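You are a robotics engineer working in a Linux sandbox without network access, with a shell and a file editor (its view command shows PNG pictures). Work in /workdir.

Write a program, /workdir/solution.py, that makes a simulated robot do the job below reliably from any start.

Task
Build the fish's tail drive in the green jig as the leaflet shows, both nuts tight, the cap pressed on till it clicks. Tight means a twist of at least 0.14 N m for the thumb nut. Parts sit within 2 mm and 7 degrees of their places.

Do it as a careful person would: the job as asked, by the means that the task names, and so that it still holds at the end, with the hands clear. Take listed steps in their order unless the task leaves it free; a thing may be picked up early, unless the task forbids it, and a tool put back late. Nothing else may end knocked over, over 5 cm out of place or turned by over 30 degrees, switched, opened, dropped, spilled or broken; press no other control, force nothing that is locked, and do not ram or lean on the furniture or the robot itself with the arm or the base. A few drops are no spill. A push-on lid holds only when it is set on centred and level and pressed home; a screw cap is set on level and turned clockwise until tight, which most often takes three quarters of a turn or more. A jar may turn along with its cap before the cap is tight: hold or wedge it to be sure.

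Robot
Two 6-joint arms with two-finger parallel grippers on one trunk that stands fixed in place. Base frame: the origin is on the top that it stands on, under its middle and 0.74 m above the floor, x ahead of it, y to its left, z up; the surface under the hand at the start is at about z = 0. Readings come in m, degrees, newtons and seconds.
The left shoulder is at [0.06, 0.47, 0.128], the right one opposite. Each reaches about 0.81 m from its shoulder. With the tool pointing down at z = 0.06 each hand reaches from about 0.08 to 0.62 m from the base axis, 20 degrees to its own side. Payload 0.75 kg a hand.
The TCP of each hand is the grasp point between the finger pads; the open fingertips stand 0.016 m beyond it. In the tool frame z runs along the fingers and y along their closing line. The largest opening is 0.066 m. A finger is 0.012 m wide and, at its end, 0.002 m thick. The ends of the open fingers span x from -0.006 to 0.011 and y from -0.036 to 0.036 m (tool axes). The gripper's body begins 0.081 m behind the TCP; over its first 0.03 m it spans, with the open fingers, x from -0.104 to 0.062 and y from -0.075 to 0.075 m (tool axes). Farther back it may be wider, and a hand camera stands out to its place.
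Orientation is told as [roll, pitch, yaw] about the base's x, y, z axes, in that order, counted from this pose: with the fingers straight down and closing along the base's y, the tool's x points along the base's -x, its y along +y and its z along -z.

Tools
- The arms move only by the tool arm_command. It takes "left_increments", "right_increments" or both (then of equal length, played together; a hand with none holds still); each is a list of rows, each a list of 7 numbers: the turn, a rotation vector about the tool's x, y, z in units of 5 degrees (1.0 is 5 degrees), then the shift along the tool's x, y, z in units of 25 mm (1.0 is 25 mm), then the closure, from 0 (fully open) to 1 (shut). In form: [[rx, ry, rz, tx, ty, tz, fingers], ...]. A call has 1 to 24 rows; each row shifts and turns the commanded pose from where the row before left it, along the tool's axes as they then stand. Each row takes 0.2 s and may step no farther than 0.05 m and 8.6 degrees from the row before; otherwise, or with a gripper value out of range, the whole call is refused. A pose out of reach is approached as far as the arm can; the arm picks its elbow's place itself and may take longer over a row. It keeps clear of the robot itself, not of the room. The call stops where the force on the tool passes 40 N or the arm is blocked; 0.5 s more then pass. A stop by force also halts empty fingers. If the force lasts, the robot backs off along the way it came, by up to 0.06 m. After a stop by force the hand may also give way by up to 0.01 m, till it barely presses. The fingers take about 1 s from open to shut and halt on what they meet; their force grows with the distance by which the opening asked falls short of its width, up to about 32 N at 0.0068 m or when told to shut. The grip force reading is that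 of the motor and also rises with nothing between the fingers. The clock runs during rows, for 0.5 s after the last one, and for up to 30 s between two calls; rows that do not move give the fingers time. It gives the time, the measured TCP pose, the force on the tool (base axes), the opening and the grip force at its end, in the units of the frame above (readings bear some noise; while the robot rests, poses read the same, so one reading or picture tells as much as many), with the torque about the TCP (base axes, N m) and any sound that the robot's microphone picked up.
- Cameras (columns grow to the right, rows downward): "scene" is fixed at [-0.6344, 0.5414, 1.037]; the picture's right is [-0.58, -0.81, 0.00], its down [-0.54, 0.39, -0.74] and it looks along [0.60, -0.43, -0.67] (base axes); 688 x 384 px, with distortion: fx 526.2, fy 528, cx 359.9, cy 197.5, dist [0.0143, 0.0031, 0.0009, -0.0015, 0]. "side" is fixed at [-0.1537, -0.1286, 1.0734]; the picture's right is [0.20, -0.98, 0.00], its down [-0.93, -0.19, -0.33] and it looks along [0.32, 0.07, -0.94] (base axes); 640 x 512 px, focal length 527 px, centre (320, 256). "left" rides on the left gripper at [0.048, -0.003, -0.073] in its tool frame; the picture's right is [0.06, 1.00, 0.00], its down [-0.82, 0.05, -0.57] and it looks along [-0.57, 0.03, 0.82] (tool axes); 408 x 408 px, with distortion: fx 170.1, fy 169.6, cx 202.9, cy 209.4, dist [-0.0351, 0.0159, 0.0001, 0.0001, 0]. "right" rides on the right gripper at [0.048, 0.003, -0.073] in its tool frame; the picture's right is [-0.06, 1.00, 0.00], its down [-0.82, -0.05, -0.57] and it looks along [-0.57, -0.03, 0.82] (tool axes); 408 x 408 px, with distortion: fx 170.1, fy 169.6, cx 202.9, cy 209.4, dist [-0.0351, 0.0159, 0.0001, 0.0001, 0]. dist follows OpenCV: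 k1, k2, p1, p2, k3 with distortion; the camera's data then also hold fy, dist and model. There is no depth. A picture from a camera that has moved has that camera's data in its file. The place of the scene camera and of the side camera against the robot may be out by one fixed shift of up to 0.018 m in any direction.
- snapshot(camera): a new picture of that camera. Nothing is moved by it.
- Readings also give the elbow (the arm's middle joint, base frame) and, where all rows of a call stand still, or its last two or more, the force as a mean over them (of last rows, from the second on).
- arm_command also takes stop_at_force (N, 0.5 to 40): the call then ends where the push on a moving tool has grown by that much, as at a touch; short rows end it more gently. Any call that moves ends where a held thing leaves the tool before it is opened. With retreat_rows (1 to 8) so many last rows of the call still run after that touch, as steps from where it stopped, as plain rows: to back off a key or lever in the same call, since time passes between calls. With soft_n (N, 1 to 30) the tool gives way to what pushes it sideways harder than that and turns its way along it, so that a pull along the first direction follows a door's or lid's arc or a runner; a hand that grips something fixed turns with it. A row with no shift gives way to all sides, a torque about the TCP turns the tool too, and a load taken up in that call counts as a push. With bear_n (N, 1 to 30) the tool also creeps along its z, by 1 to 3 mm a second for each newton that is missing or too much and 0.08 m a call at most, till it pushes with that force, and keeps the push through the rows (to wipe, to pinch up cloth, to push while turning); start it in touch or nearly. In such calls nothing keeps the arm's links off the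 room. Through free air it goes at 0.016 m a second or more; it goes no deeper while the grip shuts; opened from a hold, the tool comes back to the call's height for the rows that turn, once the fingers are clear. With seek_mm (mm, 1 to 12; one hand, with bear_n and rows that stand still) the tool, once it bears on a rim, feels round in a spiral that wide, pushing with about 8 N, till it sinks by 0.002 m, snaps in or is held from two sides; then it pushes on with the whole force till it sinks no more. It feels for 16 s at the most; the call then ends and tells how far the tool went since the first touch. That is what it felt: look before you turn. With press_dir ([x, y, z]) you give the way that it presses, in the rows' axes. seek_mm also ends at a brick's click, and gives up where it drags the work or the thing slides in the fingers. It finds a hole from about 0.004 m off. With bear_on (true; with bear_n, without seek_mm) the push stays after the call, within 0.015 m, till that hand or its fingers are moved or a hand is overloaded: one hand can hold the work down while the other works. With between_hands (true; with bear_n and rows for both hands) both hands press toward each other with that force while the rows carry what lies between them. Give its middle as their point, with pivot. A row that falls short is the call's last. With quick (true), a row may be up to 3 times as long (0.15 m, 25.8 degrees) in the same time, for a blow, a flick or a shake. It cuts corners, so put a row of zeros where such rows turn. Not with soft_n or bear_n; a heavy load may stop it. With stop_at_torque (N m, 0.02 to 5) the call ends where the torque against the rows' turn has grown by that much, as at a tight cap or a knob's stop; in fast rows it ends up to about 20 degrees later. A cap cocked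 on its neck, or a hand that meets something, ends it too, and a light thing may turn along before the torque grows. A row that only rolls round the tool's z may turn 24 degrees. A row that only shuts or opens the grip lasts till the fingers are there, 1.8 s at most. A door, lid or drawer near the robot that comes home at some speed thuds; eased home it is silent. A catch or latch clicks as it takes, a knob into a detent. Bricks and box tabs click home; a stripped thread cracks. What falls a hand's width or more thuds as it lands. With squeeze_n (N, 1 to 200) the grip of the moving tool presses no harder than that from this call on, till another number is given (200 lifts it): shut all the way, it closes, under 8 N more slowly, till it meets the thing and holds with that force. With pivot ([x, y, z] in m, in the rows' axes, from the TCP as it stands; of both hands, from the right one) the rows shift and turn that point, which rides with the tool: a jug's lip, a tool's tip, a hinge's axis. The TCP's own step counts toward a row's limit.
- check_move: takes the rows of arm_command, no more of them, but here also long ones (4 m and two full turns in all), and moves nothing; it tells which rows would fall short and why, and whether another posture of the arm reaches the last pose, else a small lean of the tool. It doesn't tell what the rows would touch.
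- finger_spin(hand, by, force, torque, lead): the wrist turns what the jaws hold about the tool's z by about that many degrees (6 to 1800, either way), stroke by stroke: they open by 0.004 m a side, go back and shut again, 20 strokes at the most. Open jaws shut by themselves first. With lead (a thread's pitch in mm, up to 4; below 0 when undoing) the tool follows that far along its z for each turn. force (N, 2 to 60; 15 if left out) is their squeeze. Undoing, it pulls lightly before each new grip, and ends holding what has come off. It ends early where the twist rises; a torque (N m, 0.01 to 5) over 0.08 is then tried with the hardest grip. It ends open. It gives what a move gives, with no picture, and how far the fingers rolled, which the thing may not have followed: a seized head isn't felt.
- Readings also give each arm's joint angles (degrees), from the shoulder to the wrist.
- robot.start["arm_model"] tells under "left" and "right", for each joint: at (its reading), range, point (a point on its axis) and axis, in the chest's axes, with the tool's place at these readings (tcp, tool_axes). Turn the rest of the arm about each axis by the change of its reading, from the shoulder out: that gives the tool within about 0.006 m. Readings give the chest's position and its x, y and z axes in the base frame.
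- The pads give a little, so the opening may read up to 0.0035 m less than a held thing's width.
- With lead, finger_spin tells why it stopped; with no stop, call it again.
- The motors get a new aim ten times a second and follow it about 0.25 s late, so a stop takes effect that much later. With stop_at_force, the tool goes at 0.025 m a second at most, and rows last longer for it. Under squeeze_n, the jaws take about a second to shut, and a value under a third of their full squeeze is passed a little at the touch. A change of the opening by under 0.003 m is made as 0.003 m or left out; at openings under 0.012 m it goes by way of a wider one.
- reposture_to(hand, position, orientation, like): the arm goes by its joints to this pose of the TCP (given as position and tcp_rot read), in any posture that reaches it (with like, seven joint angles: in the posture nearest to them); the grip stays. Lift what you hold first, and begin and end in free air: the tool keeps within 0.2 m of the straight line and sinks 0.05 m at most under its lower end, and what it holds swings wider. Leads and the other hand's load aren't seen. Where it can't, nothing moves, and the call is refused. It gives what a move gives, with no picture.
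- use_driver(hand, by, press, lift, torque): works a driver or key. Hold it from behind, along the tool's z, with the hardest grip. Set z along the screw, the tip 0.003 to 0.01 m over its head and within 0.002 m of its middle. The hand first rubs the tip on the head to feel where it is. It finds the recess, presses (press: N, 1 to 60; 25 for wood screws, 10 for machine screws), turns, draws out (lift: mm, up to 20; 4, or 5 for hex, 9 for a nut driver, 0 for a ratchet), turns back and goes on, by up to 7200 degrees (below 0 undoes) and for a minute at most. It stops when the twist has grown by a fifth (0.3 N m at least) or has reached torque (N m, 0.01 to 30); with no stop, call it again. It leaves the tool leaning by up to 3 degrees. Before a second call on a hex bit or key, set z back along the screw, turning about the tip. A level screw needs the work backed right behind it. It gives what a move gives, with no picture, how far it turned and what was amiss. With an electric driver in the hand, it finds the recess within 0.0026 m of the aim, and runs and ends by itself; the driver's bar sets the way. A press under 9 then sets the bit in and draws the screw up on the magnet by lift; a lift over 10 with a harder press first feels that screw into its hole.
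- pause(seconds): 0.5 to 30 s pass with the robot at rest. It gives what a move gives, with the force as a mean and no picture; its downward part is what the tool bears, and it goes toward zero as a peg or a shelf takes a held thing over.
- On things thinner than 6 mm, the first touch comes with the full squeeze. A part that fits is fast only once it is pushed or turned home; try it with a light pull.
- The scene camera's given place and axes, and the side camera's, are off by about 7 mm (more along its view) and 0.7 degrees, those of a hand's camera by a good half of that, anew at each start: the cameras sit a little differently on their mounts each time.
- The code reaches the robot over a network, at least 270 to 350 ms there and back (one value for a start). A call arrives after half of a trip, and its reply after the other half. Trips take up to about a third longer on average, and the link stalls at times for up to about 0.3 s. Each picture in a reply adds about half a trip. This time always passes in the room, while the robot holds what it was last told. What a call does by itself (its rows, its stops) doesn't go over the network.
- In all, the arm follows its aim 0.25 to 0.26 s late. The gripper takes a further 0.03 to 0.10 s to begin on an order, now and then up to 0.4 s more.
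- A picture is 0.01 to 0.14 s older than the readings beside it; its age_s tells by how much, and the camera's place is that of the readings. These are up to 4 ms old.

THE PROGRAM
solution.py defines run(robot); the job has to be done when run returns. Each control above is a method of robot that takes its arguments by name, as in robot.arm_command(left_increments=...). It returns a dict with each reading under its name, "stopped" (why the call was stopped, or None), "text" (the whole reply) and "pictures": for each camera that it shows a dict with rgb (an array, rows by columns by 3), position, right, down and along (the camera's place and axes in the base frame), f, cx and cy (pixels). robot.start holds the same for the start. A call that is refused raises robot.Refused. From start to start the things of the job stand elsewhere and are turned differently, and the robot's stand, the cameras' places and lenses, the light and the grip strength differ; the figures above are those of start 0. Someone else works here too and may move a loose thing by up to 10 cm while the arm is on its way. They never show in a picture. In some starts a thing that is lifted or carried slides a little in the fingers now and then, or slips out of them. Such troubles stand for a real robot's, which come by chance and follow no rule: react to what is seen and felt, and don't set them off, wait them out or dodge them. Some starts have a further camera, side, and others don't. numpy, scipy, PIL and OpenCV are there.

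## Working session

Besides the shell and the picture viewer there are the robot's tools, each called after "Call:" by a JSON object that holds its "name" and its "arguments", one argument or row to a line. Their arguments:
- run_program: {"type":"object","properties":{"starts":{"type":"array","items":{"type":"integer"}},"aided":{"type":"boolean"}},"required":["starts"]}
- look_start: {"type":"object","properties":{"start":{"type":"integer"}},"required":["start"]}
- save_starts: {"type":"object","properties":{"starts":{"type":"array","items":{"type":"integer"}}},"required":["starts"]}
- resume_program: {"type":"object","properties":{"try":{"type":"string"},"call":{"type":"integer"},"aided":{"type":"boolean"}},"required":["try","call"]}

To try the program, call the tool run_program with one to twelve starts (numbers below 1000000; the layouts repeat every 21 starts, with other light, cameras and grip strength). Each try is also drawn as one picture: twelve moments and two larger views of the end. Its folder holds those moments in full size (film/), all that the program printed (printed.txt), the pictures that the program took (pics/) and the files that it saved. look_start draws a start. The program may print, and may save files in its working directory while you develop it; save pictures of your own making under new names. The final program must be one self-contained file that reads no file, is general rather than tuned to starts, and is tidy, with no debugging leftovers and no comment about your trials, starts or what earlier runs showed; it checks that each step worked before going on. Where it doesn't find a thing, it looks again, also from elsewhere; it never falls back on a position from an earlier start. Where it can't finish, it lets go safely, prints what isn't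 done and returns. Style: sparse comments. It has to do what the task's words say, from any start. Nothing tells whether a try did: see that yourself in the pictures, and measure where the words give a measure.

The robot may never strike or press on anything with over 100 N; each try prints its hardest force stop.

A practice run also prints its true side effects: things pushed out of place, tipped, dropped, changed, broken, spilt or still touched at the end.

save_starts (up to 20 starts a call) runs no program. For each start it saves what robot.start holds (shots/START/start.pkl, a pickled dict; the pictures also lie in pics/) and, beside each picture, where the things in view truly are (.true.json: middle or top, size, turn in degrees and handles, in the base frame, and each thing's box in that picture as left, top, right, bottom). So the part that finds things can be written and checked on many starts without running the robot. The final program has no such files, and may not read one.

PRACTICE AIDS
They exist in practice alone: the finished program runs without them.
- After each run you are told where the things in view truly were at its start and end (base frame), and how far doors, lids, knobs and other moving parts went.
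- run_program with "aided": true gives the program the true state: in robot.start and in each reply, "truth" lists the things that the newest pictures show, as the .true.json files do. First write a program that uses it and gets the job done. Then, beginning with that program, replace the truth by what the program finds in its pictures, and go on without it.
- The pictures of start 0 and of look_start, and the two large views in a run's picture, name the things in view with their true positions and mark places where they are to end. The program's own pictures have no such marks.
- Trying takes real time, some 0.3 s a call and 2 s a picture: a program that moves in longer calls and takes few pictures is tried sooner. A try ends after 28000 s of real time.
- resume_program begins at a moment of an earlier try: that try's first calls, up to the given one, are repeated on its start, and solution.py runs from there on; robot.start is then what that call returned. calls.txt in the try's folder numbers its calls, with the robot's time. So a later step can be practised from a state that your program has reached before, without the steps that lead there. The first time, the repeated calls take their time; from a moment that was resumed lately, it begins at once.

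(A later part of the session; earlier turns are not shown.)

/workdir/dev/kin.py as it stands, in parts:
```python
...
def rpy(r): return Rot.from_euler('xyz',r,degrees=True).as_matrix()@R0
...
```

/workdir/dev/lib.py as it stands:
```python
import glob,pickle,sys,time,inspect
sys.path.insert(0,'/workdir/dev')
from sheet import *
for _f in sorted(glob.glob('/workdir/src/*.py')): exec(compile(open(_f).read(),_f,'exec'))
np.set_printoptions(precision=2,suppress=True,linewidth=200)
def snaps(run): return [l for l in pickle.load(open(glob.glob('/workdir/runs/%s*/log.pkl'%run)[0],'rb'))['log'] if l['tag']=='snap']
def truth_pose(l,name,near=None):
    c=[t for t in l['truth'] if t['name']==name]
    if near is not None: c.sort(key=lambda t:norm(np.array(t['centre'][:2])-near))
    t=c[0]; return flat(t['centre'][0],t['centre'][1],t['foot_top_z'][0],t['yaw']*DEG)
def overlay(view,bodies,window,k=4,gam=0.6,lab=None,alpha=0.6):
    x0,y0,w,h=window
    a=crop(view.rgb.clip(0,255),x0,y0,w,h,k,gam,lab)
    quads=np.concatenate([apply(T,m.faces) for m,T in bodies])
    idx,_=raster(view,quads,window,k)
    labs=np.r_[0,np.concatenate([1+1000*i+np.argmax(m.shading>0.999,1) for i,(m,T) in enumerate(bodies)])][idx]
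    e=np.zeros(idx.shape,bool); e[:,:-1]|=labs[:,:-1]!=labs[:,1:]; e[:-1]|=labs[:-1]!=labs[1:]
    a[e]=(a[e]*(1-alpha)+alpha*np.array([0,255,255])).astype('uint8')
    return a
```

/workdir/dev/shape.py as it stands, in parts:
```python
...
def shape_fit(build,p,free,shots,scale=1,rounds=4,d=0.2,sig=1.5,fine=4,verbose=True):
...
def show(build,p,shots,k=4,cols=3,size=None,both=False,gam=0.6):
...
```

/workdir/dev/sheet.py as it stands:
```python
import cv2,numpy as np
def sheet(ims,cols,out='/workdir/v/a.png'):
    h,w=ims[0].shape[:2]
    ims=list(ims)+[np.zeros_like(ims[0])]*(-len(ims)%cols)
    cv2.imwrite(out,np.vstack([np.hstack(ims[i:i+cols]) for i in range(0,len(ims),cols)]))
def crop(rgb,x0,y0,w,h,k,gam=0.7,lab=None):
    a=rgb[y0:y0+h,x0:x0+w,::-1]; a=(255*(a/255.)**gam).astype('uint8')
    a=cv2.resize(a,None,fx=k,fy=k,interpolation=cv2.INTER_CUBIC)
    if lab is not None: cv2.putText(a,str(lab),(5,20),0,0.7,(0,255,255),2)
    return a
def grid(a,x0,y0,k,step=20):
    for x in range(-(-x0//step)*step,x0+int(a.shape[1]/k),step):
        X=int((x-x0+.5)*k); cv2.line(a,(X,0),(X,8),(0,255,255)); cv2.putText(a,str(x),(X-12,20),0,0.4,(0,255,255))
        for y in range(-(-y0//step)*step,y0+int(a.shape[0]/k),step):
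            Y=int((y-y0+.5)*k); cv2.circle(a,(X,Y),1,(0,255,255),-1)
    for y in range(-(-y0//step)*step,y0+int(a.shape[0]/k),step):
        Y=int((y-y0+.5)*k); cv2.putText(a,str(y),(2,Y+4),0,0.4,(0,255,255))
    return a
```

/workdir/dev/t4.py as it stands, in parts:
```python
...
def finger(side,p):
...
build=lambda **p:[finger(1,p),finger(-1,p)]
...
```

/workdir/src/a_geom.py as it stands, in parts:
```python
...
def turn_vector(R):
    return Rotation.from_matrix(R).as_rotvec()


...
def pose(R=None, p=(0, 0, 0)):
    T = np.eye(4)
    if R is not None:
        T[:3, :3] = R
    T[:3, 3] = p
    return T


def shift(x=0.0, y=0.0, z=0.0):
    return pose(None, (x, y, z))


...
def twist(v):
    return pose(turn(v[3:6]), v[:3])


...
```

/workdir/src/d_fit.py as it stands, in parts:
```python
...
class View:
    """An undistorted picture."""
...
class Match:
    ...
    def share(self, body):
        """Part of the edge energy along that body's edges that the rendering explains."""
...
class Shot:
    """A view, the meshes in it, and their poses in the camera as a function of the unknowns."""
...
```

View /workdir/v/a.png

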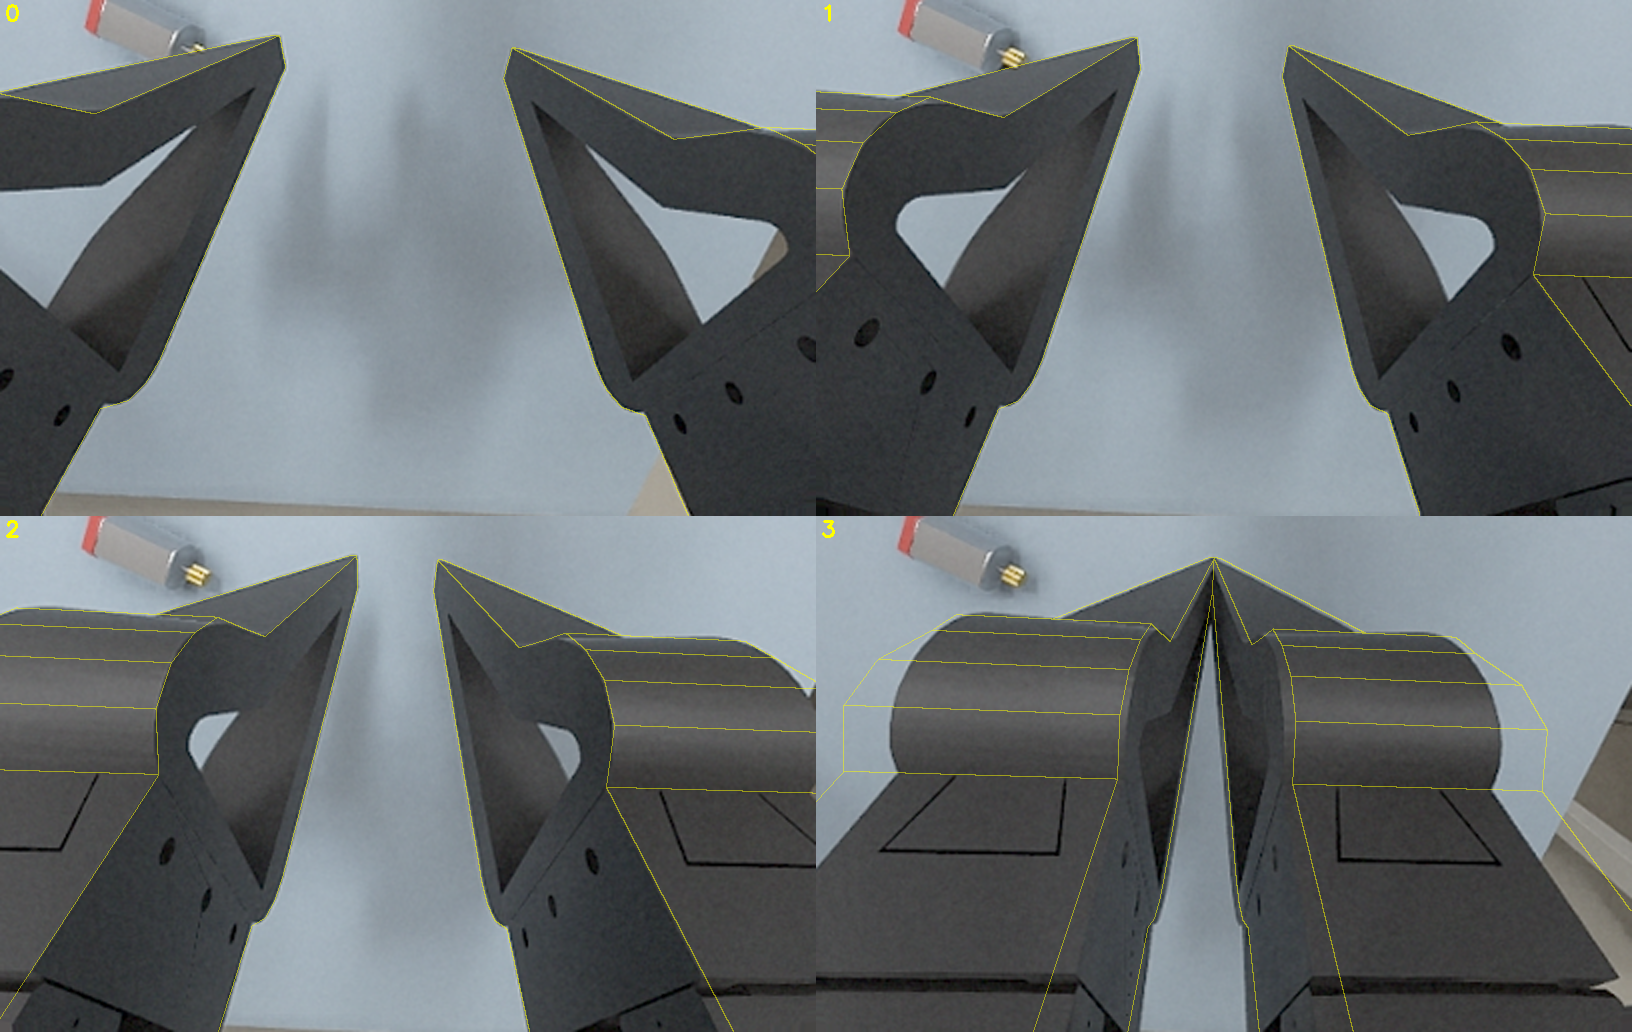

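```bash
cd /workdir; cat > dev/t5.py <<'E'
__name__='x'; exec(open('/workdir/dev/t4.py').read())
p=pickle.load(open('/workdir/dev/finger.pkl','rb'))
for i in range(2,9): p['o%d'%i]=24.3
S=snaps('009'); shots=[]; 
Ms={}
for l in S[:10]:
    v=View(l['pic']); h=l['h']; M=inv(pose(rpy(l['s'][h+'_tcp_rot']),l['s'][h+'_position']))@v.given; g=l['s'][h+'_finger_gap']
    if h not in Ms: Ms[h]=M@twist([.00318,.00016,.00012,0,0,.28*DEG]) if h=='left' else M
    shots.append(dict(h=h,g=g,view=v,x=np.zeros(7),sigma=[.00001]*3+[.0001]*3+[.003 if g<.005 else .00003],window=(0,150,408,220),bodies=lambda m,x,h=h,g=g:[(m[0],inv(Ms[h]@twist(x))@shift(y=(g+x[6])/2)),(m[1],inv(Ms[h]@twist(x))@shift(y=-(g+x[6])/2))]))
def mounts(p,scales):
  m=build(**p)
  for h in Ms:
    ss=[s for s in shots if s['h']==h]
    sh=[Shot(s['view'],m,lambda x,s=s:[T for _,T in s['bodies'](m,np.r_[x[:6],x[6] if s['g']<.005 else 0])],(0,1),(0,150,408,220)) for s in ss]
    x,H=fit(sh,[.004]*3+[.01]*3+[.003],np.r_[np.zeros(6),ss[-1]['x'][6]],scales); print(h,x[:3]*1e3,x[3:6]/DEG,x[6]*1e3,[round(s.last.share(0),2) for s in sh])
    Ms[h]=Ms[h]@twist(x); ss[-1]['x'][6]=x[6]
mounts(p,(6,4,2,1))
for k in range(4):
    p=shape_fit(build,p,list(p),shots,2 if k==0 else 1,2,d=0.1,fine=3,verbose=k==3)
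    mounts(p,(1,))
pickle.dump((p,Ms),open('/workdir/dev/finger2.pkl','wb'))
show(build,p,[shots[i] for i in (0,3,4,5,8,9)],2,2)
E
time python dev/t5.py
```

```text
left [-0.28  0.06  0.29] [ 0.24  0.25 -0.04] -1.4621276025854724 [0.53, 0.54, 0.49, 0.4, 0.24]
right [ 0.33 -1.27  3.04] [0.38 0.08 0.04] -1.7265688600245497 [0.75, 0.77, 0.65, 0.52, 0.42]
left [ 0.25  0.   -0.25] [-0.05 -0.14  0.03] -1.734871278827024 [0.6, 0.59, 0.56, 0.55, 0.46]
right [0.04 0.11 0.08] [ 0.12 -0.03 -0.01] -1.7885595567322967 [0.76, 0.77, 0.68, 0.55, 0.46]
left [ 0.08  0.01 -0.08] [-0.02 -0.04  0.01] -1.779872624835844 [0.6, 0.58, 0.58, 0.57, 0.49]
right [-0.01  0.04  0.03] [ 0.04  0.   -0.  ] -1.796711778203483 [0.76, 0.76, 0.68, 0.61, 0.5]
left [-0.01  0.   -0.01] [ 0.    0.01 -0.  ] -1.8035154909299558 [0.61, 0.58, 0.57, 0.58, 0.51]
right [0.   0.02 0.02] [ 0.02 -0.    0.  ] -1.8275569116962411 [0.76, 0.76, 0.68, 0.66, 0.54]
0 step 0.06 share [0.61 0.58 0.57 0.58 0.5  0.76 0.76 0.68 0.67 0.49]
1 step 0.18 share [0.61 0.59 0.56 0.58 0.51 0.76 0.76 0.68 0.67 0.49]
z0=17.88(0.03), zb=18.10(0.05), z1=-36.85(0.03), z7=-57.20(0.01), y0=0.01(0.01), a=7.18(0.01), f0=11.00(0.02), b0=1.03(0.03), o0=1.59(0.05), f1=21.22(0.01), b1=-19.48(0.02), o1=25.95(0.04), f2=25.49(0.03), b2=-21.24(0.03), o2=24.30(1.50), f3=29.36(0.01), b3=-22.58(0.04), o3=24.85(0.05), f4=29.61(0.02), b4=-23.88(0.03), o4=25.45(0.04), f5=28.77(0.02), b5=-23.89(0.03), o5=25.59(0.03), f6=26.45(0.03), b6=-21.69(0.04), o6=24.50(0.02), f7=21.34(0.02), b7=-16.70(0.04), o7=24.84(0.02), f8=17.18(0.05), b8=-22.84(0.23), o8=24.61(0.07)
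left [-0.01  0.   -0.  ] [ 0.  0. -0.] -1.833717850836673 [0.61, 0.58, 0.57, 0.58, 0.5]
right [0.01 0.01 0.01] [ 0.01 -0.    0.  ] -1.85060403567896 [0.76, 0.76, 0.68, 0.67, 0.55]
real	1m4.708s
user	1m32.430s
sys	0m3.877s
```

View /workdir/v/a.png

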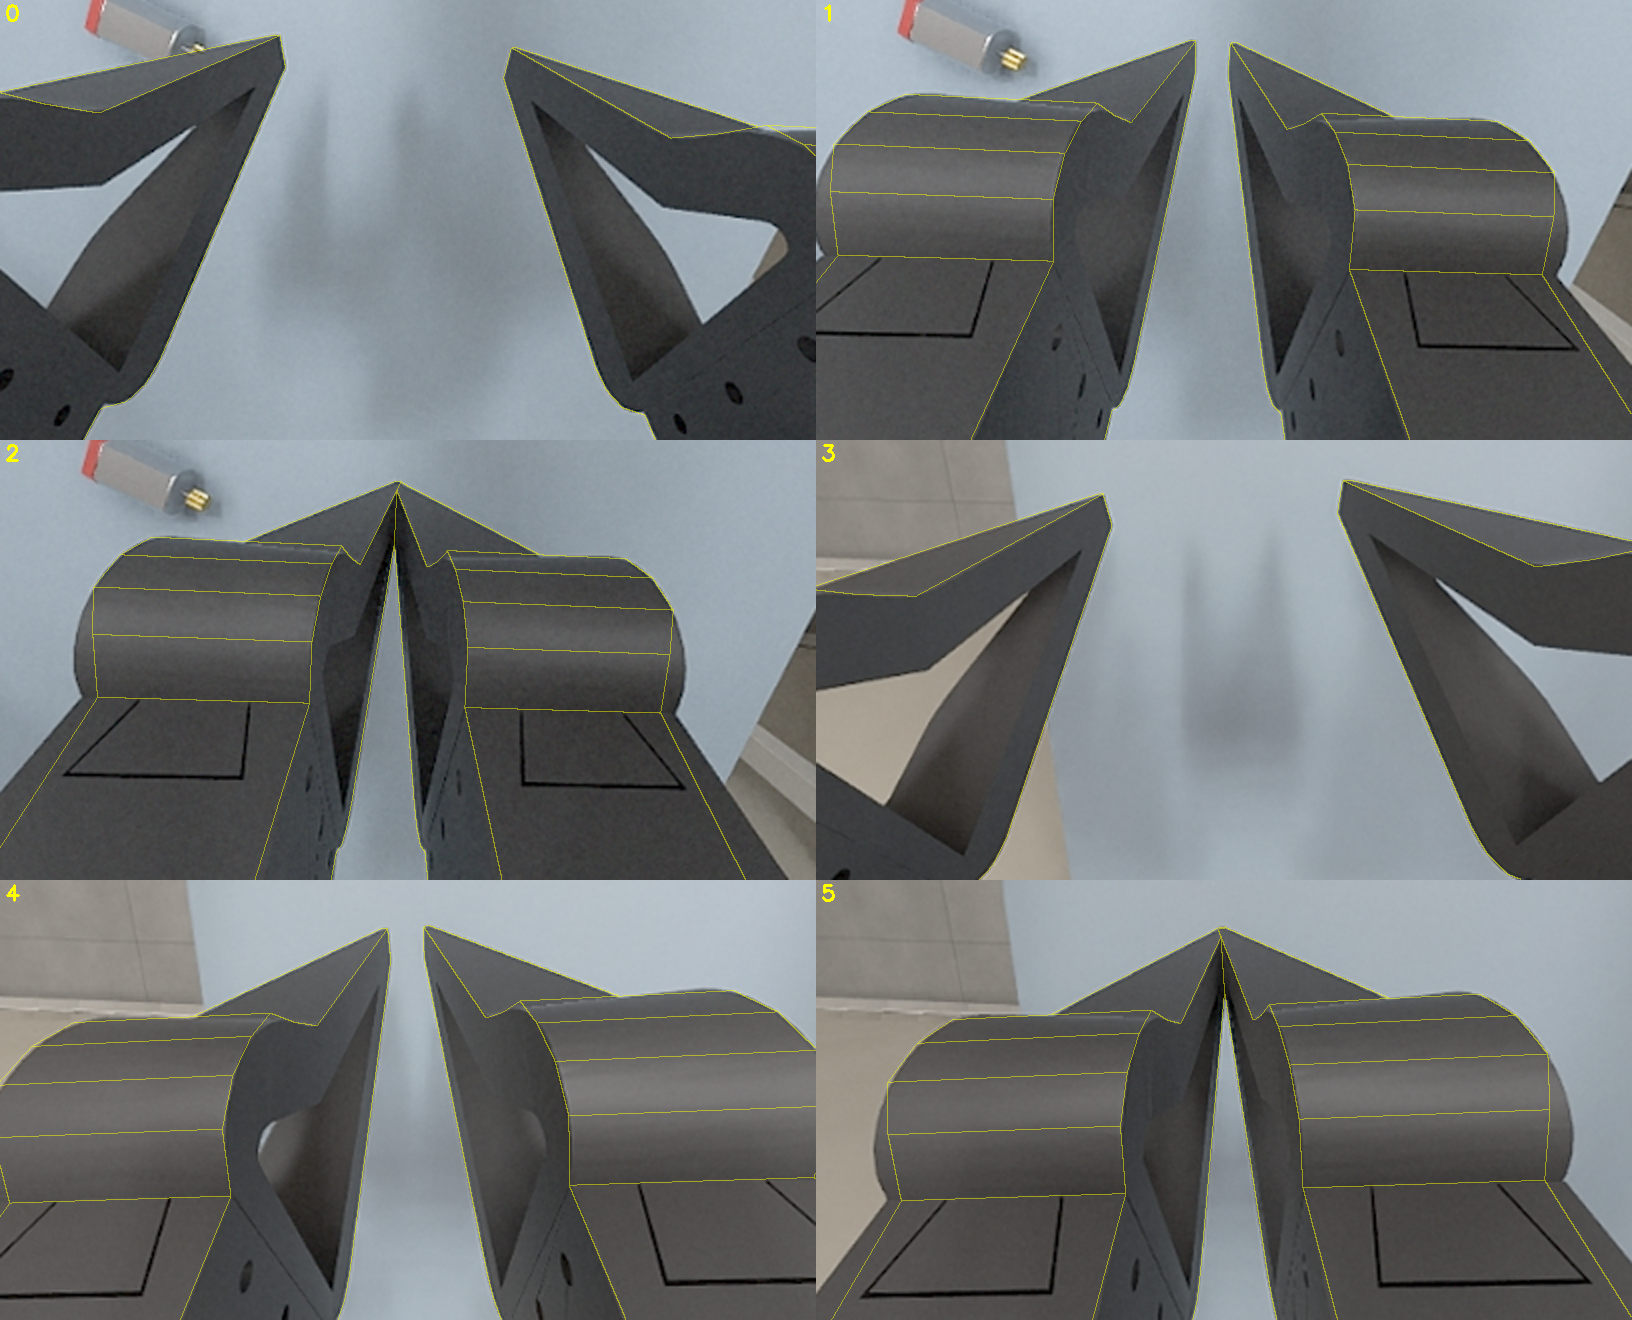

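```bash
cd /workdir; export OMP_NUM_THREADS=1 OPENBLAS_NUM_THREADS=1; cat > dev/t6.py <<'E'
__name__='x'; exec(open('/workdir/dev/t4.py').read())
p,_=pickle.load(open('/workdir/dev/finger2.pkl','rb')); m=build(**p)
out=[]
for n in range(40):
    try: st=pickle.load(open('/workdir/shots/%d/start.pkl'%n,'rb'))
    except Exception as e: continue
    for h in ('left','right'):
        v=View(st['pictures'][h]); M=inv(pose(rpy(st[h+'_tcp_rot']),st[h+'_position']))@v.given; g=st[h+'_finger_gap']
        sh=Shot(v,m,lambda x:[inv(twist(x)@M)@shift(y=s*g/2) for s in (1,-1)],(0,1),(0,130,408,270))
        t=time.time(); x,H=fit([sh],[.003]*3+[.01]*3,None,(16,10,6,3,1),6)
        C=twist(x)@M
        out.append((n,h,M,C,sh.last.share(0)))
        print(n,h[0],M[:3,3]*1e3,(C[:3,3]-M[:3,3])*1e3,x[3:]/DEG,'%.2f %.2f %.1fs'%(sh.last.share(0),sh.last.share(1),time.time()-t),'f %.1f'%v.f)
pickle.dump(out,open('/workdir/dev/mounts.pkl','wb'))
E
time python dev/t6.py
```

```text
0 l [ 47.99  -2.77 -74.12] [-2.13  0.15  1.81] [-0.09  0.88  0.25] 0.66 0.57 0.3s f 170.1
0 r [ 48.82   3.43 -73.44] [0.32 1.78 2.02] [-0.43  0.2   0.4 ] 0.47 0.69 0.4s f 170.1
1 l [ 48.51  -2.86 -74.33] [ 1.24 -2.15 -0.33] [ 0.15  1.01 -0.26] 0.53 0.53 0.4s f 170.1
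1 r [ 48.93   3.37 -73.52] [-1.95  0.33  0.3 ] [0.05 0.24 0.06] 0.46 0.64 0.3s f 170.1
2 l [ 47.29  -2.64 -73.87] [0.38 0.69 2.8 ] [0.12 0.45 0.87] 0.32 0.00 0.5s f 170.1
2 r [ 46.83   3.29 -73.63] [ 3.49  0.81 -1.06] [0.44 0.08 0.07] 0.19 0.13 0.5s f 170.1
3 l [ 47.28  -2.45 -74.23] [ 0.09 -4.1   3.83] [-0.26  0.6  -0.71] 0.64 0.60 0.3s f 170.1
3 r [ 46.72   2.95 -73.46] [ 4.01 -2.22 -1.73] [-0.02  0.65  0.33] 0.72 0.68 0.4s f 170.1
4 l [ 47.86  -3.66 -73.95] [0.28 3.34 0.07] [-0.26  0.22  0.01] 0.61 0.57 0.3s f 170.1
4 r [ 48.06   1.6  -73.32] [-0.75  0.96  3.3 ] [0.1  0.6  0.14] 0.69 0.69 0.2s f 170.1
5 l [ 48.35  -2.8  -73.94] [-0.95 -0.15  6.62] [ 0.11  0.4  -0.07] 0.57 0.71 0.3s f 170.1
5 r [ 48.86   3.43 -73.33] [ 1.46 -1.64  6.04] [ 0.22  0.42 -0.1 ] 0.70 0.69 0.5s f 170.1
6 l [ 48.03  -3.14 -74.53] [-0.88 -0.88  8.42] [-0.59  0.37  0.01] 0.64 0.71 0.3s f 170.1
6 r [ 48.55   2.09 -73.42] [ 2.23 -3.96 -1.8 ] [0.01 0.37 0.38] 0.62 0.68 0.4s f 170.1
7 l [ 48.17  -3.45 -74.36] [-0.26 -4.13  4.44] [-0.26  0.26 -0.1 ] 0.65 0.49 0.3s f 170.1
7 r [ 48.68   1.83 -73.6 ] [-1.27  3.49  3.2 ] [0.   0.38 0.11] 0.59 0.74 0.3s f 170.1
8 l [ 47.71  -2.56 -74.03] [-0.82 -0.38  4.14] [ 0.46 -0.11  0.55] 0.10 0.13 0.4s f 170.1
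8 r [ 47.96   3.7  -73.12] [2.05 2.61 0.13] [0.26 0.77 0.52] 0.32 0.01 0.4s f 170.1
9 l [ 47.64  -2.35 -74.45] [-1.07  0.79 -1.36] [ 0.15  0.98 -0.39] 0.55 0.41 0.4s f 170.1
9 r [ 46.63   3.53 -73.36] [ 3.66 -1.   -0.74] [-0.1   0.1  -0.25] 0.52 0.66 0.3s f 170.1
10 l [ 48.04  -2.24 -74.42] [ 1.86 -0.95 -2.79] [0.34 0.71 0.03] 0.53 0.48 0.4s f 170.1
10 r [ 48.42   4.25 -73.34] [-2.47 -3.26  2.97] [ 0.47  0.68 -0.03] 0.63 0.70 0.3s f 170.1
12 l [ 47.03  -3.43 -74.56] [ 1.66 -2.95 -0.43] [-0.65  0.67 -0.43] 0.00 0.22 0.5s f 170.1
12 r [ 46.9    1.72 -73.24] [-0.42  4.46  0.72] [-0.11  0.23  0.23] 0.65 0.61 0.3s f 170.1
13 l [ 47.03  -2.26 -74.24] [ 3.69 -6.62  0.97] [-0.79  1.13 -2.12] 0.48 0.20 0.5s f 170.1
13 r [ 46.46   3.61 -73.26] [ 0.3  -7.56  4.54] [-0.16  0.51 -0.25] 0.51 0.74 0.3s f 170.1
14 l [ 48.06  -2.81 -74.65] [-0.06 -0.93 -1.4 ] [0.01 0.19 0.04] 0.62 0.59 0.3s f 170.1
14 r [ 48.99   2.53 -73.43] [ 0.11 -1.18  1.17] [-0.06  0.64  0.3 ] 0.67 0.69 0.3s f 170.1
15 l [ 47.45  -2.89 -73.95] [0.87 1.27 6.35] [-0.48  0.8  -0.4 ] 0.65 0.62 0.5s f 170.1
15 r [ 47.04   2.34 -73.52] [ 5.11  1.76 -1.78] [-0.01  0.69 -0.27] 0.62 0.66 0.4s f 170.1
16 l [ 47.85  -3.39 -73.97] [-0.07  3.02  4.34] [0.63 0.2  1.37] 0.18 0.14 0.4s f 170.1
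16 r [ 48.16   2.23 -73.12] [2.94 1.42 0.57] [ 0.73  0.42 -0.09] 0.67 0.69 0.4s f 170.1
17 l [ 48.23  -3.04 -74.32] [-3.46  0.78  8.33] [-0.12  0.09 -0.38] 0.62 0.70 0.3s f 170.1
17 r [ 48.73   2.2  -73.4 ] [ 3.    1.62 -0.58] [-0.24  0.52 -0.09] 0.67 0.69 0.4s f 170.1
18 l [ 48.13  -2.92 -74.03] [ 1.56  0.36 -1.54] [-0.75  0.99  0.09] 0.00 0.35 0.3s f 170.1
18 r [ 48.6    2.49 -73.33] [0.19 3.03 1.97] [0.22 0.38 0.41] 0.60 0.71 0.3s f 170.1
19 l [ 48.1   -2.8  -74.12] [-0.6  -0.69  1.19] [ 0.03  0.69 -0.46] 0.51 0.53 0.5s f 170.1
19 r [ 48.66   3.04 -73.42] [-2.16  0.35  9.12] [ 0.34  0.17 -0.12] 0.56 0.75 0.3s f 170.1
20 l [ 47.44  -2.26 -74.02] [-0.42 -1.15  6.25] [-0.21  0.28 -0.5 ] 0.72 0.65 0.3s f 170.1
20 r [ 47.63   3.86 -73.35] [-1.02 -1.22  9.94] [-0.14  0.11 -0.3 ] 0.73 0.73 0.2s f 170.1
21 l [ 48.53  -2.59 -74.03] [ 4.49  3.44 -4.33] [ 0.09  0.27 -0.19] 0.47 0.59 0.3s f 170.1
21 r [ 49.06   3.15 -73.22] [-0.54 -1.24 -2.09] [0.24 0.22 0.29] 0.50 0.60 0.3s f 170.1
22 l [ 47.04  -3.18 -74.43] [ 0.57 -3.43  3.79] [ 0.05  0.99 -0.15] 0.62 0.51 0.5s f 170.1
22 r [ 46.83   1.84 -73.43] [-0.95  1.02  6.63] [-0.1   0.63  0.05] 0.57 0.69 0.4s f 170.1
23 l [ 48.02  -2.9  -74.13] [-4.54  0.62  8.16] [0.1  0.52 0.18] 0.71 0.62 0.3s f 170.1
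23 r [ 48.65   2.55 -73.04] [ 0.39 -2.71  4.22] [ 0.23  0.55 -0.43] 0.65 0.73 0.2s f 170.1
24 l [ 48.81  -2.71 -74.42] [ 2.54 -0.63 -0.08] [-0.06  0.32  0.59] 0.60 0.52 0.2s f 170.1
24 r [ 49.32   3.36 -73.22] [-2.11 -2.35  2.5 ] [-0.02  0.36  0.13] 0.74 0.67 0.2s f 170.1
25 l [ 47.49  -3.29 -73.96] [2.92 0.91 4.96] [ 0.4   0.76 -0.28] 0.69 0.70 0.5s f 170.1
25 r [ 47.13   2.27 -73.42] [0.   1.58 5.8 ] [0.21 0.68 0.18] 0.69 0.70 0.2s f 170.1
26 l [ 47.36  -2.45 -74.66] [1.98 1.73 2.55] [-0.23  0.53 -0.07] 0.58 0.58 0.3s f 170.1
26 r [ 46.53   3.49 -73.54] [ 1.59 -0.58  0.07] [-0.1   0.32  1.08] 0.23 0.01 0.4s f 170.1
27 l [ 47.36  -2.71 -73.85] [-0.81 -1.86  6.52] [-0.66  0.62 -0.97] 0.53 0.01 0.5s f 170.1
27 r [ 46.95   3.38 -73.15] [ 3.42 -0.63  0.18] [-0.07  0.53 -0.02] 0.59 0.60 0.4s f 170.1
28 l [ 48.04  -3.17 -74.34] [ 1.14 -2.19  6.55] [-0.38  0.45 -0.22] 0.69 0.51 0.3s f 170.1
28 r [ 48.51   2.19 -73.38] [ 3.32 -2.46 -3.25] [ 0.25  0.87 -0.4 ] 0.35 0.63 0.3s f 170.1
29 l [ 48.05  -3.77 -74.54] [-1.64 -3.    7.27] [-0.12 -0.07 -0.52] 0.55 0.55 0.3s f 170.1
29 r [ 48.77   1.9  -73.5 ] [-4.36  0.65  5.34] [-0.02  0.72 -0.12] 0.61 0.66 0.3s f 170.1
30 l [ 47.7   -2.6  -73.84] [ 3.85  0.23 -1.07] [0.02 0.43 0.  ] 0.59 0.44 0.2s f 170.1
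30 r [ 47.63   3.8  -73.54] [ 3.12 -0.24 -5.95] [0.39 0.39 0.42] 0.59 0.52 0.5s f 170.1
31 l [ 48.1   -2.48 -74.51] [ 1.95 -1.93 -0.56] [-0.28  0.65 -0.05] 0.33 0.01 0.5s f 170.1
31 r [ 48.6    3.56 -73.45] [-1.07  1.54  4.23] [-0.02  0.94  0.67] 0.47 0.60 0.4s f 170.1
32 l [ 47.56  -2.56 -73.84] [1.51 0.15 1.46] [-0.48  0.48 -0.28] 0.64 0.65 0.3s f 170.1
32 r [ 47.62   4.07 -73.24] [0.12 0.31 2.95] [-0.08  1.07 -0.23] 0.57 0.71 0.3s f 170.1
33 l [ 49.03  -2.04 -73.73] [-7.95 -5.03  5.44] [0.15 0.09 0.41] 0.60 0.62 0.3s f 170.1
33 r [ 48.53   4.2  -73.4 ] [ 4.94 -0.01 -3.85] [-0.2   0.38  0.01] 0.56 0.50 0.2s f 170.1
34 l [ 47.23  -2.03 -74.34] [ 1.08 -1.47  6.19] [-0.34  0.58  0.26] 0.70 0.67 0.3s f 170.1
34 r [ 46.97   3.94 -73.75] [ 1.19  1.48 -0.12] [0.59 1.28 0.86] 0.24 0.00 0.3s f 170.1
35 l [ 48.36  -2.59 -74.74] [ 2.12 -0.06  3.46] [-0.7   0.94 -0.41] 0.68 0.68 0.3s f 170.1
35 r [ 49.15   3.46 -73.24] [ 2.23 -1.04  2.23] [-0.49  0.69  0.12] 0.61 0.64 0.3s f 170.1
36 l [ 48.05  -3.1  -74.05] [ 1.55 -4.62  0.58] [-1.15  0.87 -1.12] 0.00 0.31 0.4s f 170.1
36 r [ 48.86   1.93 -73.31] [-3.02 -1.73  7.43] [-0.02  0.53 -0.22] 0.69 0.70 0.3s f 170.1
37 l [ 48.06  -2.39 -73.95] [2.36 5.73 2.19] [0.07 0.44 1.66] 0.17 0.48 0.5s f 170.1
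37 r [ 47.73   3.9  -73.43] [ 2.61  0.31 -0.91] [0.4  0.94 0.45] 0.25 0.00 0.4s f 170.1
38 l [ 48.13  -2.32 -74.52] [-4.65 -0.69  9.3 ] [-0.29  0.18 -0.16] 0.64 0.62 0.5s f 170.1
38 r [ 48.25   4.5  -73.45] [ 2.15  0.43 -4.41] [0.07 0.18 0.07] 0.56 0.54 0.5s f 170.1
39 l [ 48.53  -2.74 -74.42] [1.25 0.17 0.79] [-0.02 -0.16  0.48] 0.19 0.16 0.3s f 170.1
39 r [ 49.06   3.1  -73.23] [-5.64  2.3   4.67] [ 0.25 -0.05  0.23] 0.70 0.68 0.3s f 170.1
real	0m28.381s
user	0m25.625s
sys	0m2.062s
```

```bash
cd /workdir; export OMP_NUM_THREADS=1 OPENBLAS_NUM_THREADS=1; sed -i 's/(16,10,6,3,1),6)/(16,11,7,4,2,1),10)/; s/\[.003\]\*3+\[.01\]\*3/[.003,.003,.005]+[.006]*3/; s/inv(twist(x)@M)/inv(shift(*x[:3])@M@pose(turn(x[3:])))/; s/C=twist(x)@M/C=shift(*x[:3])@M@pose(turn(x[3:]))/' dev/t6.py; python dev/t6.py | awk '{print}' > /tmp/o.txt; python - <<'E'
exec(open('/workdir/dev/lib.py').read())
o=pickle.load(open('/workdir/dev/mounts.pkl','rb'))
print([(n,h,round(s,2)) for n,h,M,C,s in o if s<0.45])
for hh in ('left','right'):
    g=[(M,C) for n,h,M,C,s in o if s>0.45 and h==hh]
    print(hh,len(g),np.mean([M[:3,3] for M,C in g],0)*1e3,np.mean([C[:3,3] for M,C in g],0)*1e3,np.std([C[:3,3] for M,C in g],0)*1e3)
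    d=np.array([turn_vector(C[:3,:3]@M[:3,:3].T) for M,C in g])/DEG; print(d.mean(0),d.std(0))
E
```

```text
[(2, 'left', 0.32), (8, 'right', 0.31), (16, 'left', 0.1), (18, 'left', -0.0), (22, 'left', 0.25), (26, 'right', 0.23), (28, 'right', 0.35), (33, 'left', 0.0), (34, 'right', 0.23), (36, 'left', 0.0), (37, 'right', 0.24)]
left 33 [ 47.89  -2.76 -74.25] [ 48.61  -3.28 -70.69] [2.45 1.92 3.87]
[-0.15  0.48 -0.15] [0.28 0.27 0.26]
right 34 [ 48.12   2.97 -73.36] [ 48.6    2.82 -71.18] [2.35 2.15 3.72]
[0.04 0.45 0.05] [0.24 0.24 0.25]
```

```bash
cd /workdir; cat > dev/t3.py <<'E'
exec(open('/workdir/dev/lib.py').read())
ims=[]
for n in list(range(0,11))+list(range(12,21))+[32]:
    st=pickle.load(open('/workdir/shots/%d/start.pkl'%n,'rb'))
    for h in ('left','right'):
        ims.append(crop(st['pictures'][h]['rgb'],0,0,408,300,0.7,1.0,'%d%s'%(n,h[0])))
sheet(ims,7)
E
python dev/t3.py
```

```text
(no output)
```

View /workdir/v/a.png

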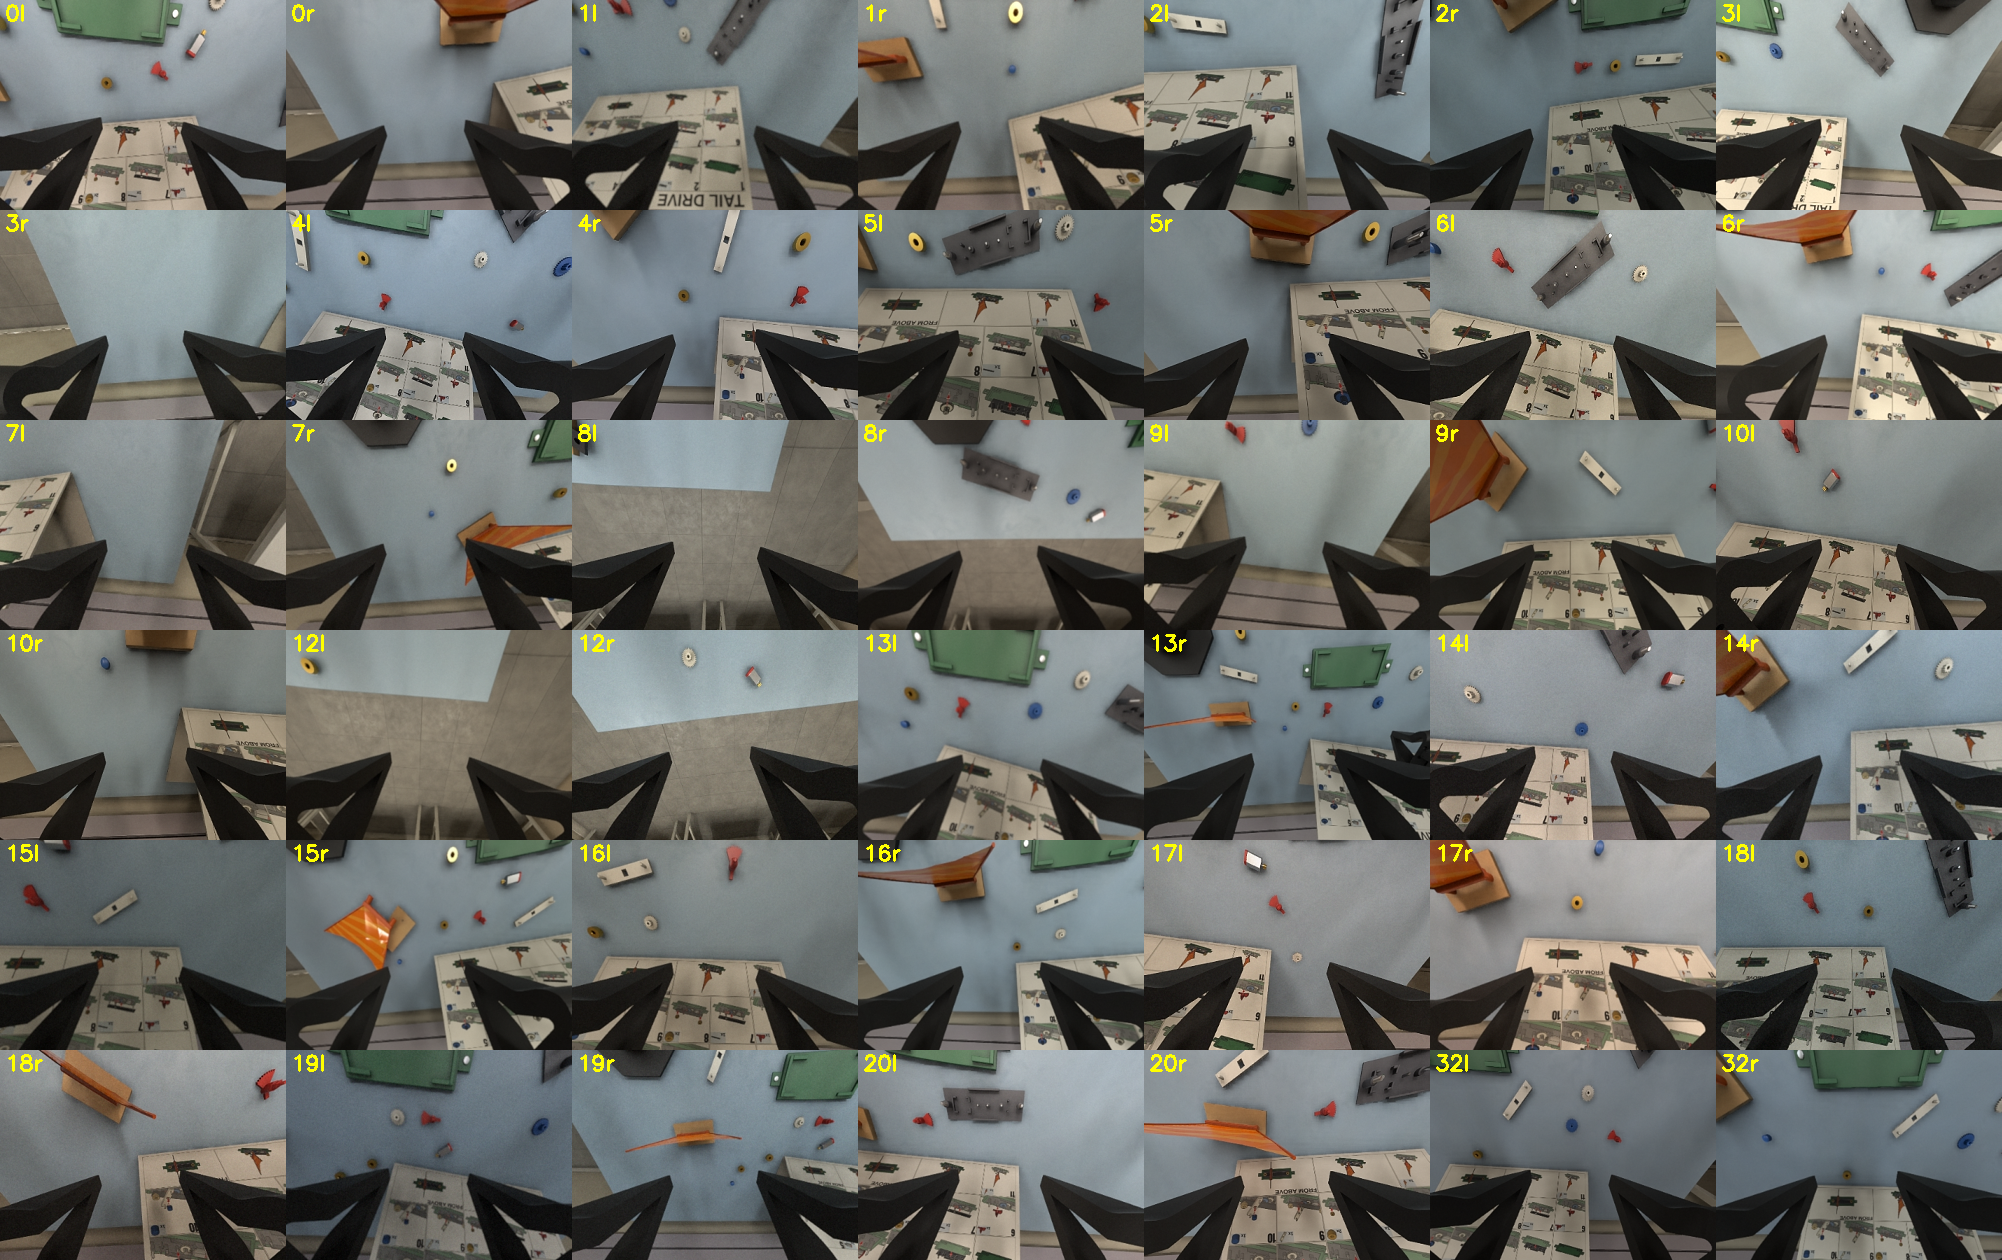

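```bash
cd /workdir; cat > dev/t3.py <<'E'
exec(open('/workdir/dev/lib.py').read())
S=snaps('004')[:6]+snaps('007')[11:16]
ims=[crop(View(S[i]['pic']).rgb.clip(0,255),44,0,320,220,3,0.6,i) for i in (1,3,6,7,8,10)]
sheet(ims,2)
E
python dev/t3.py
```

```text
(no output)
```

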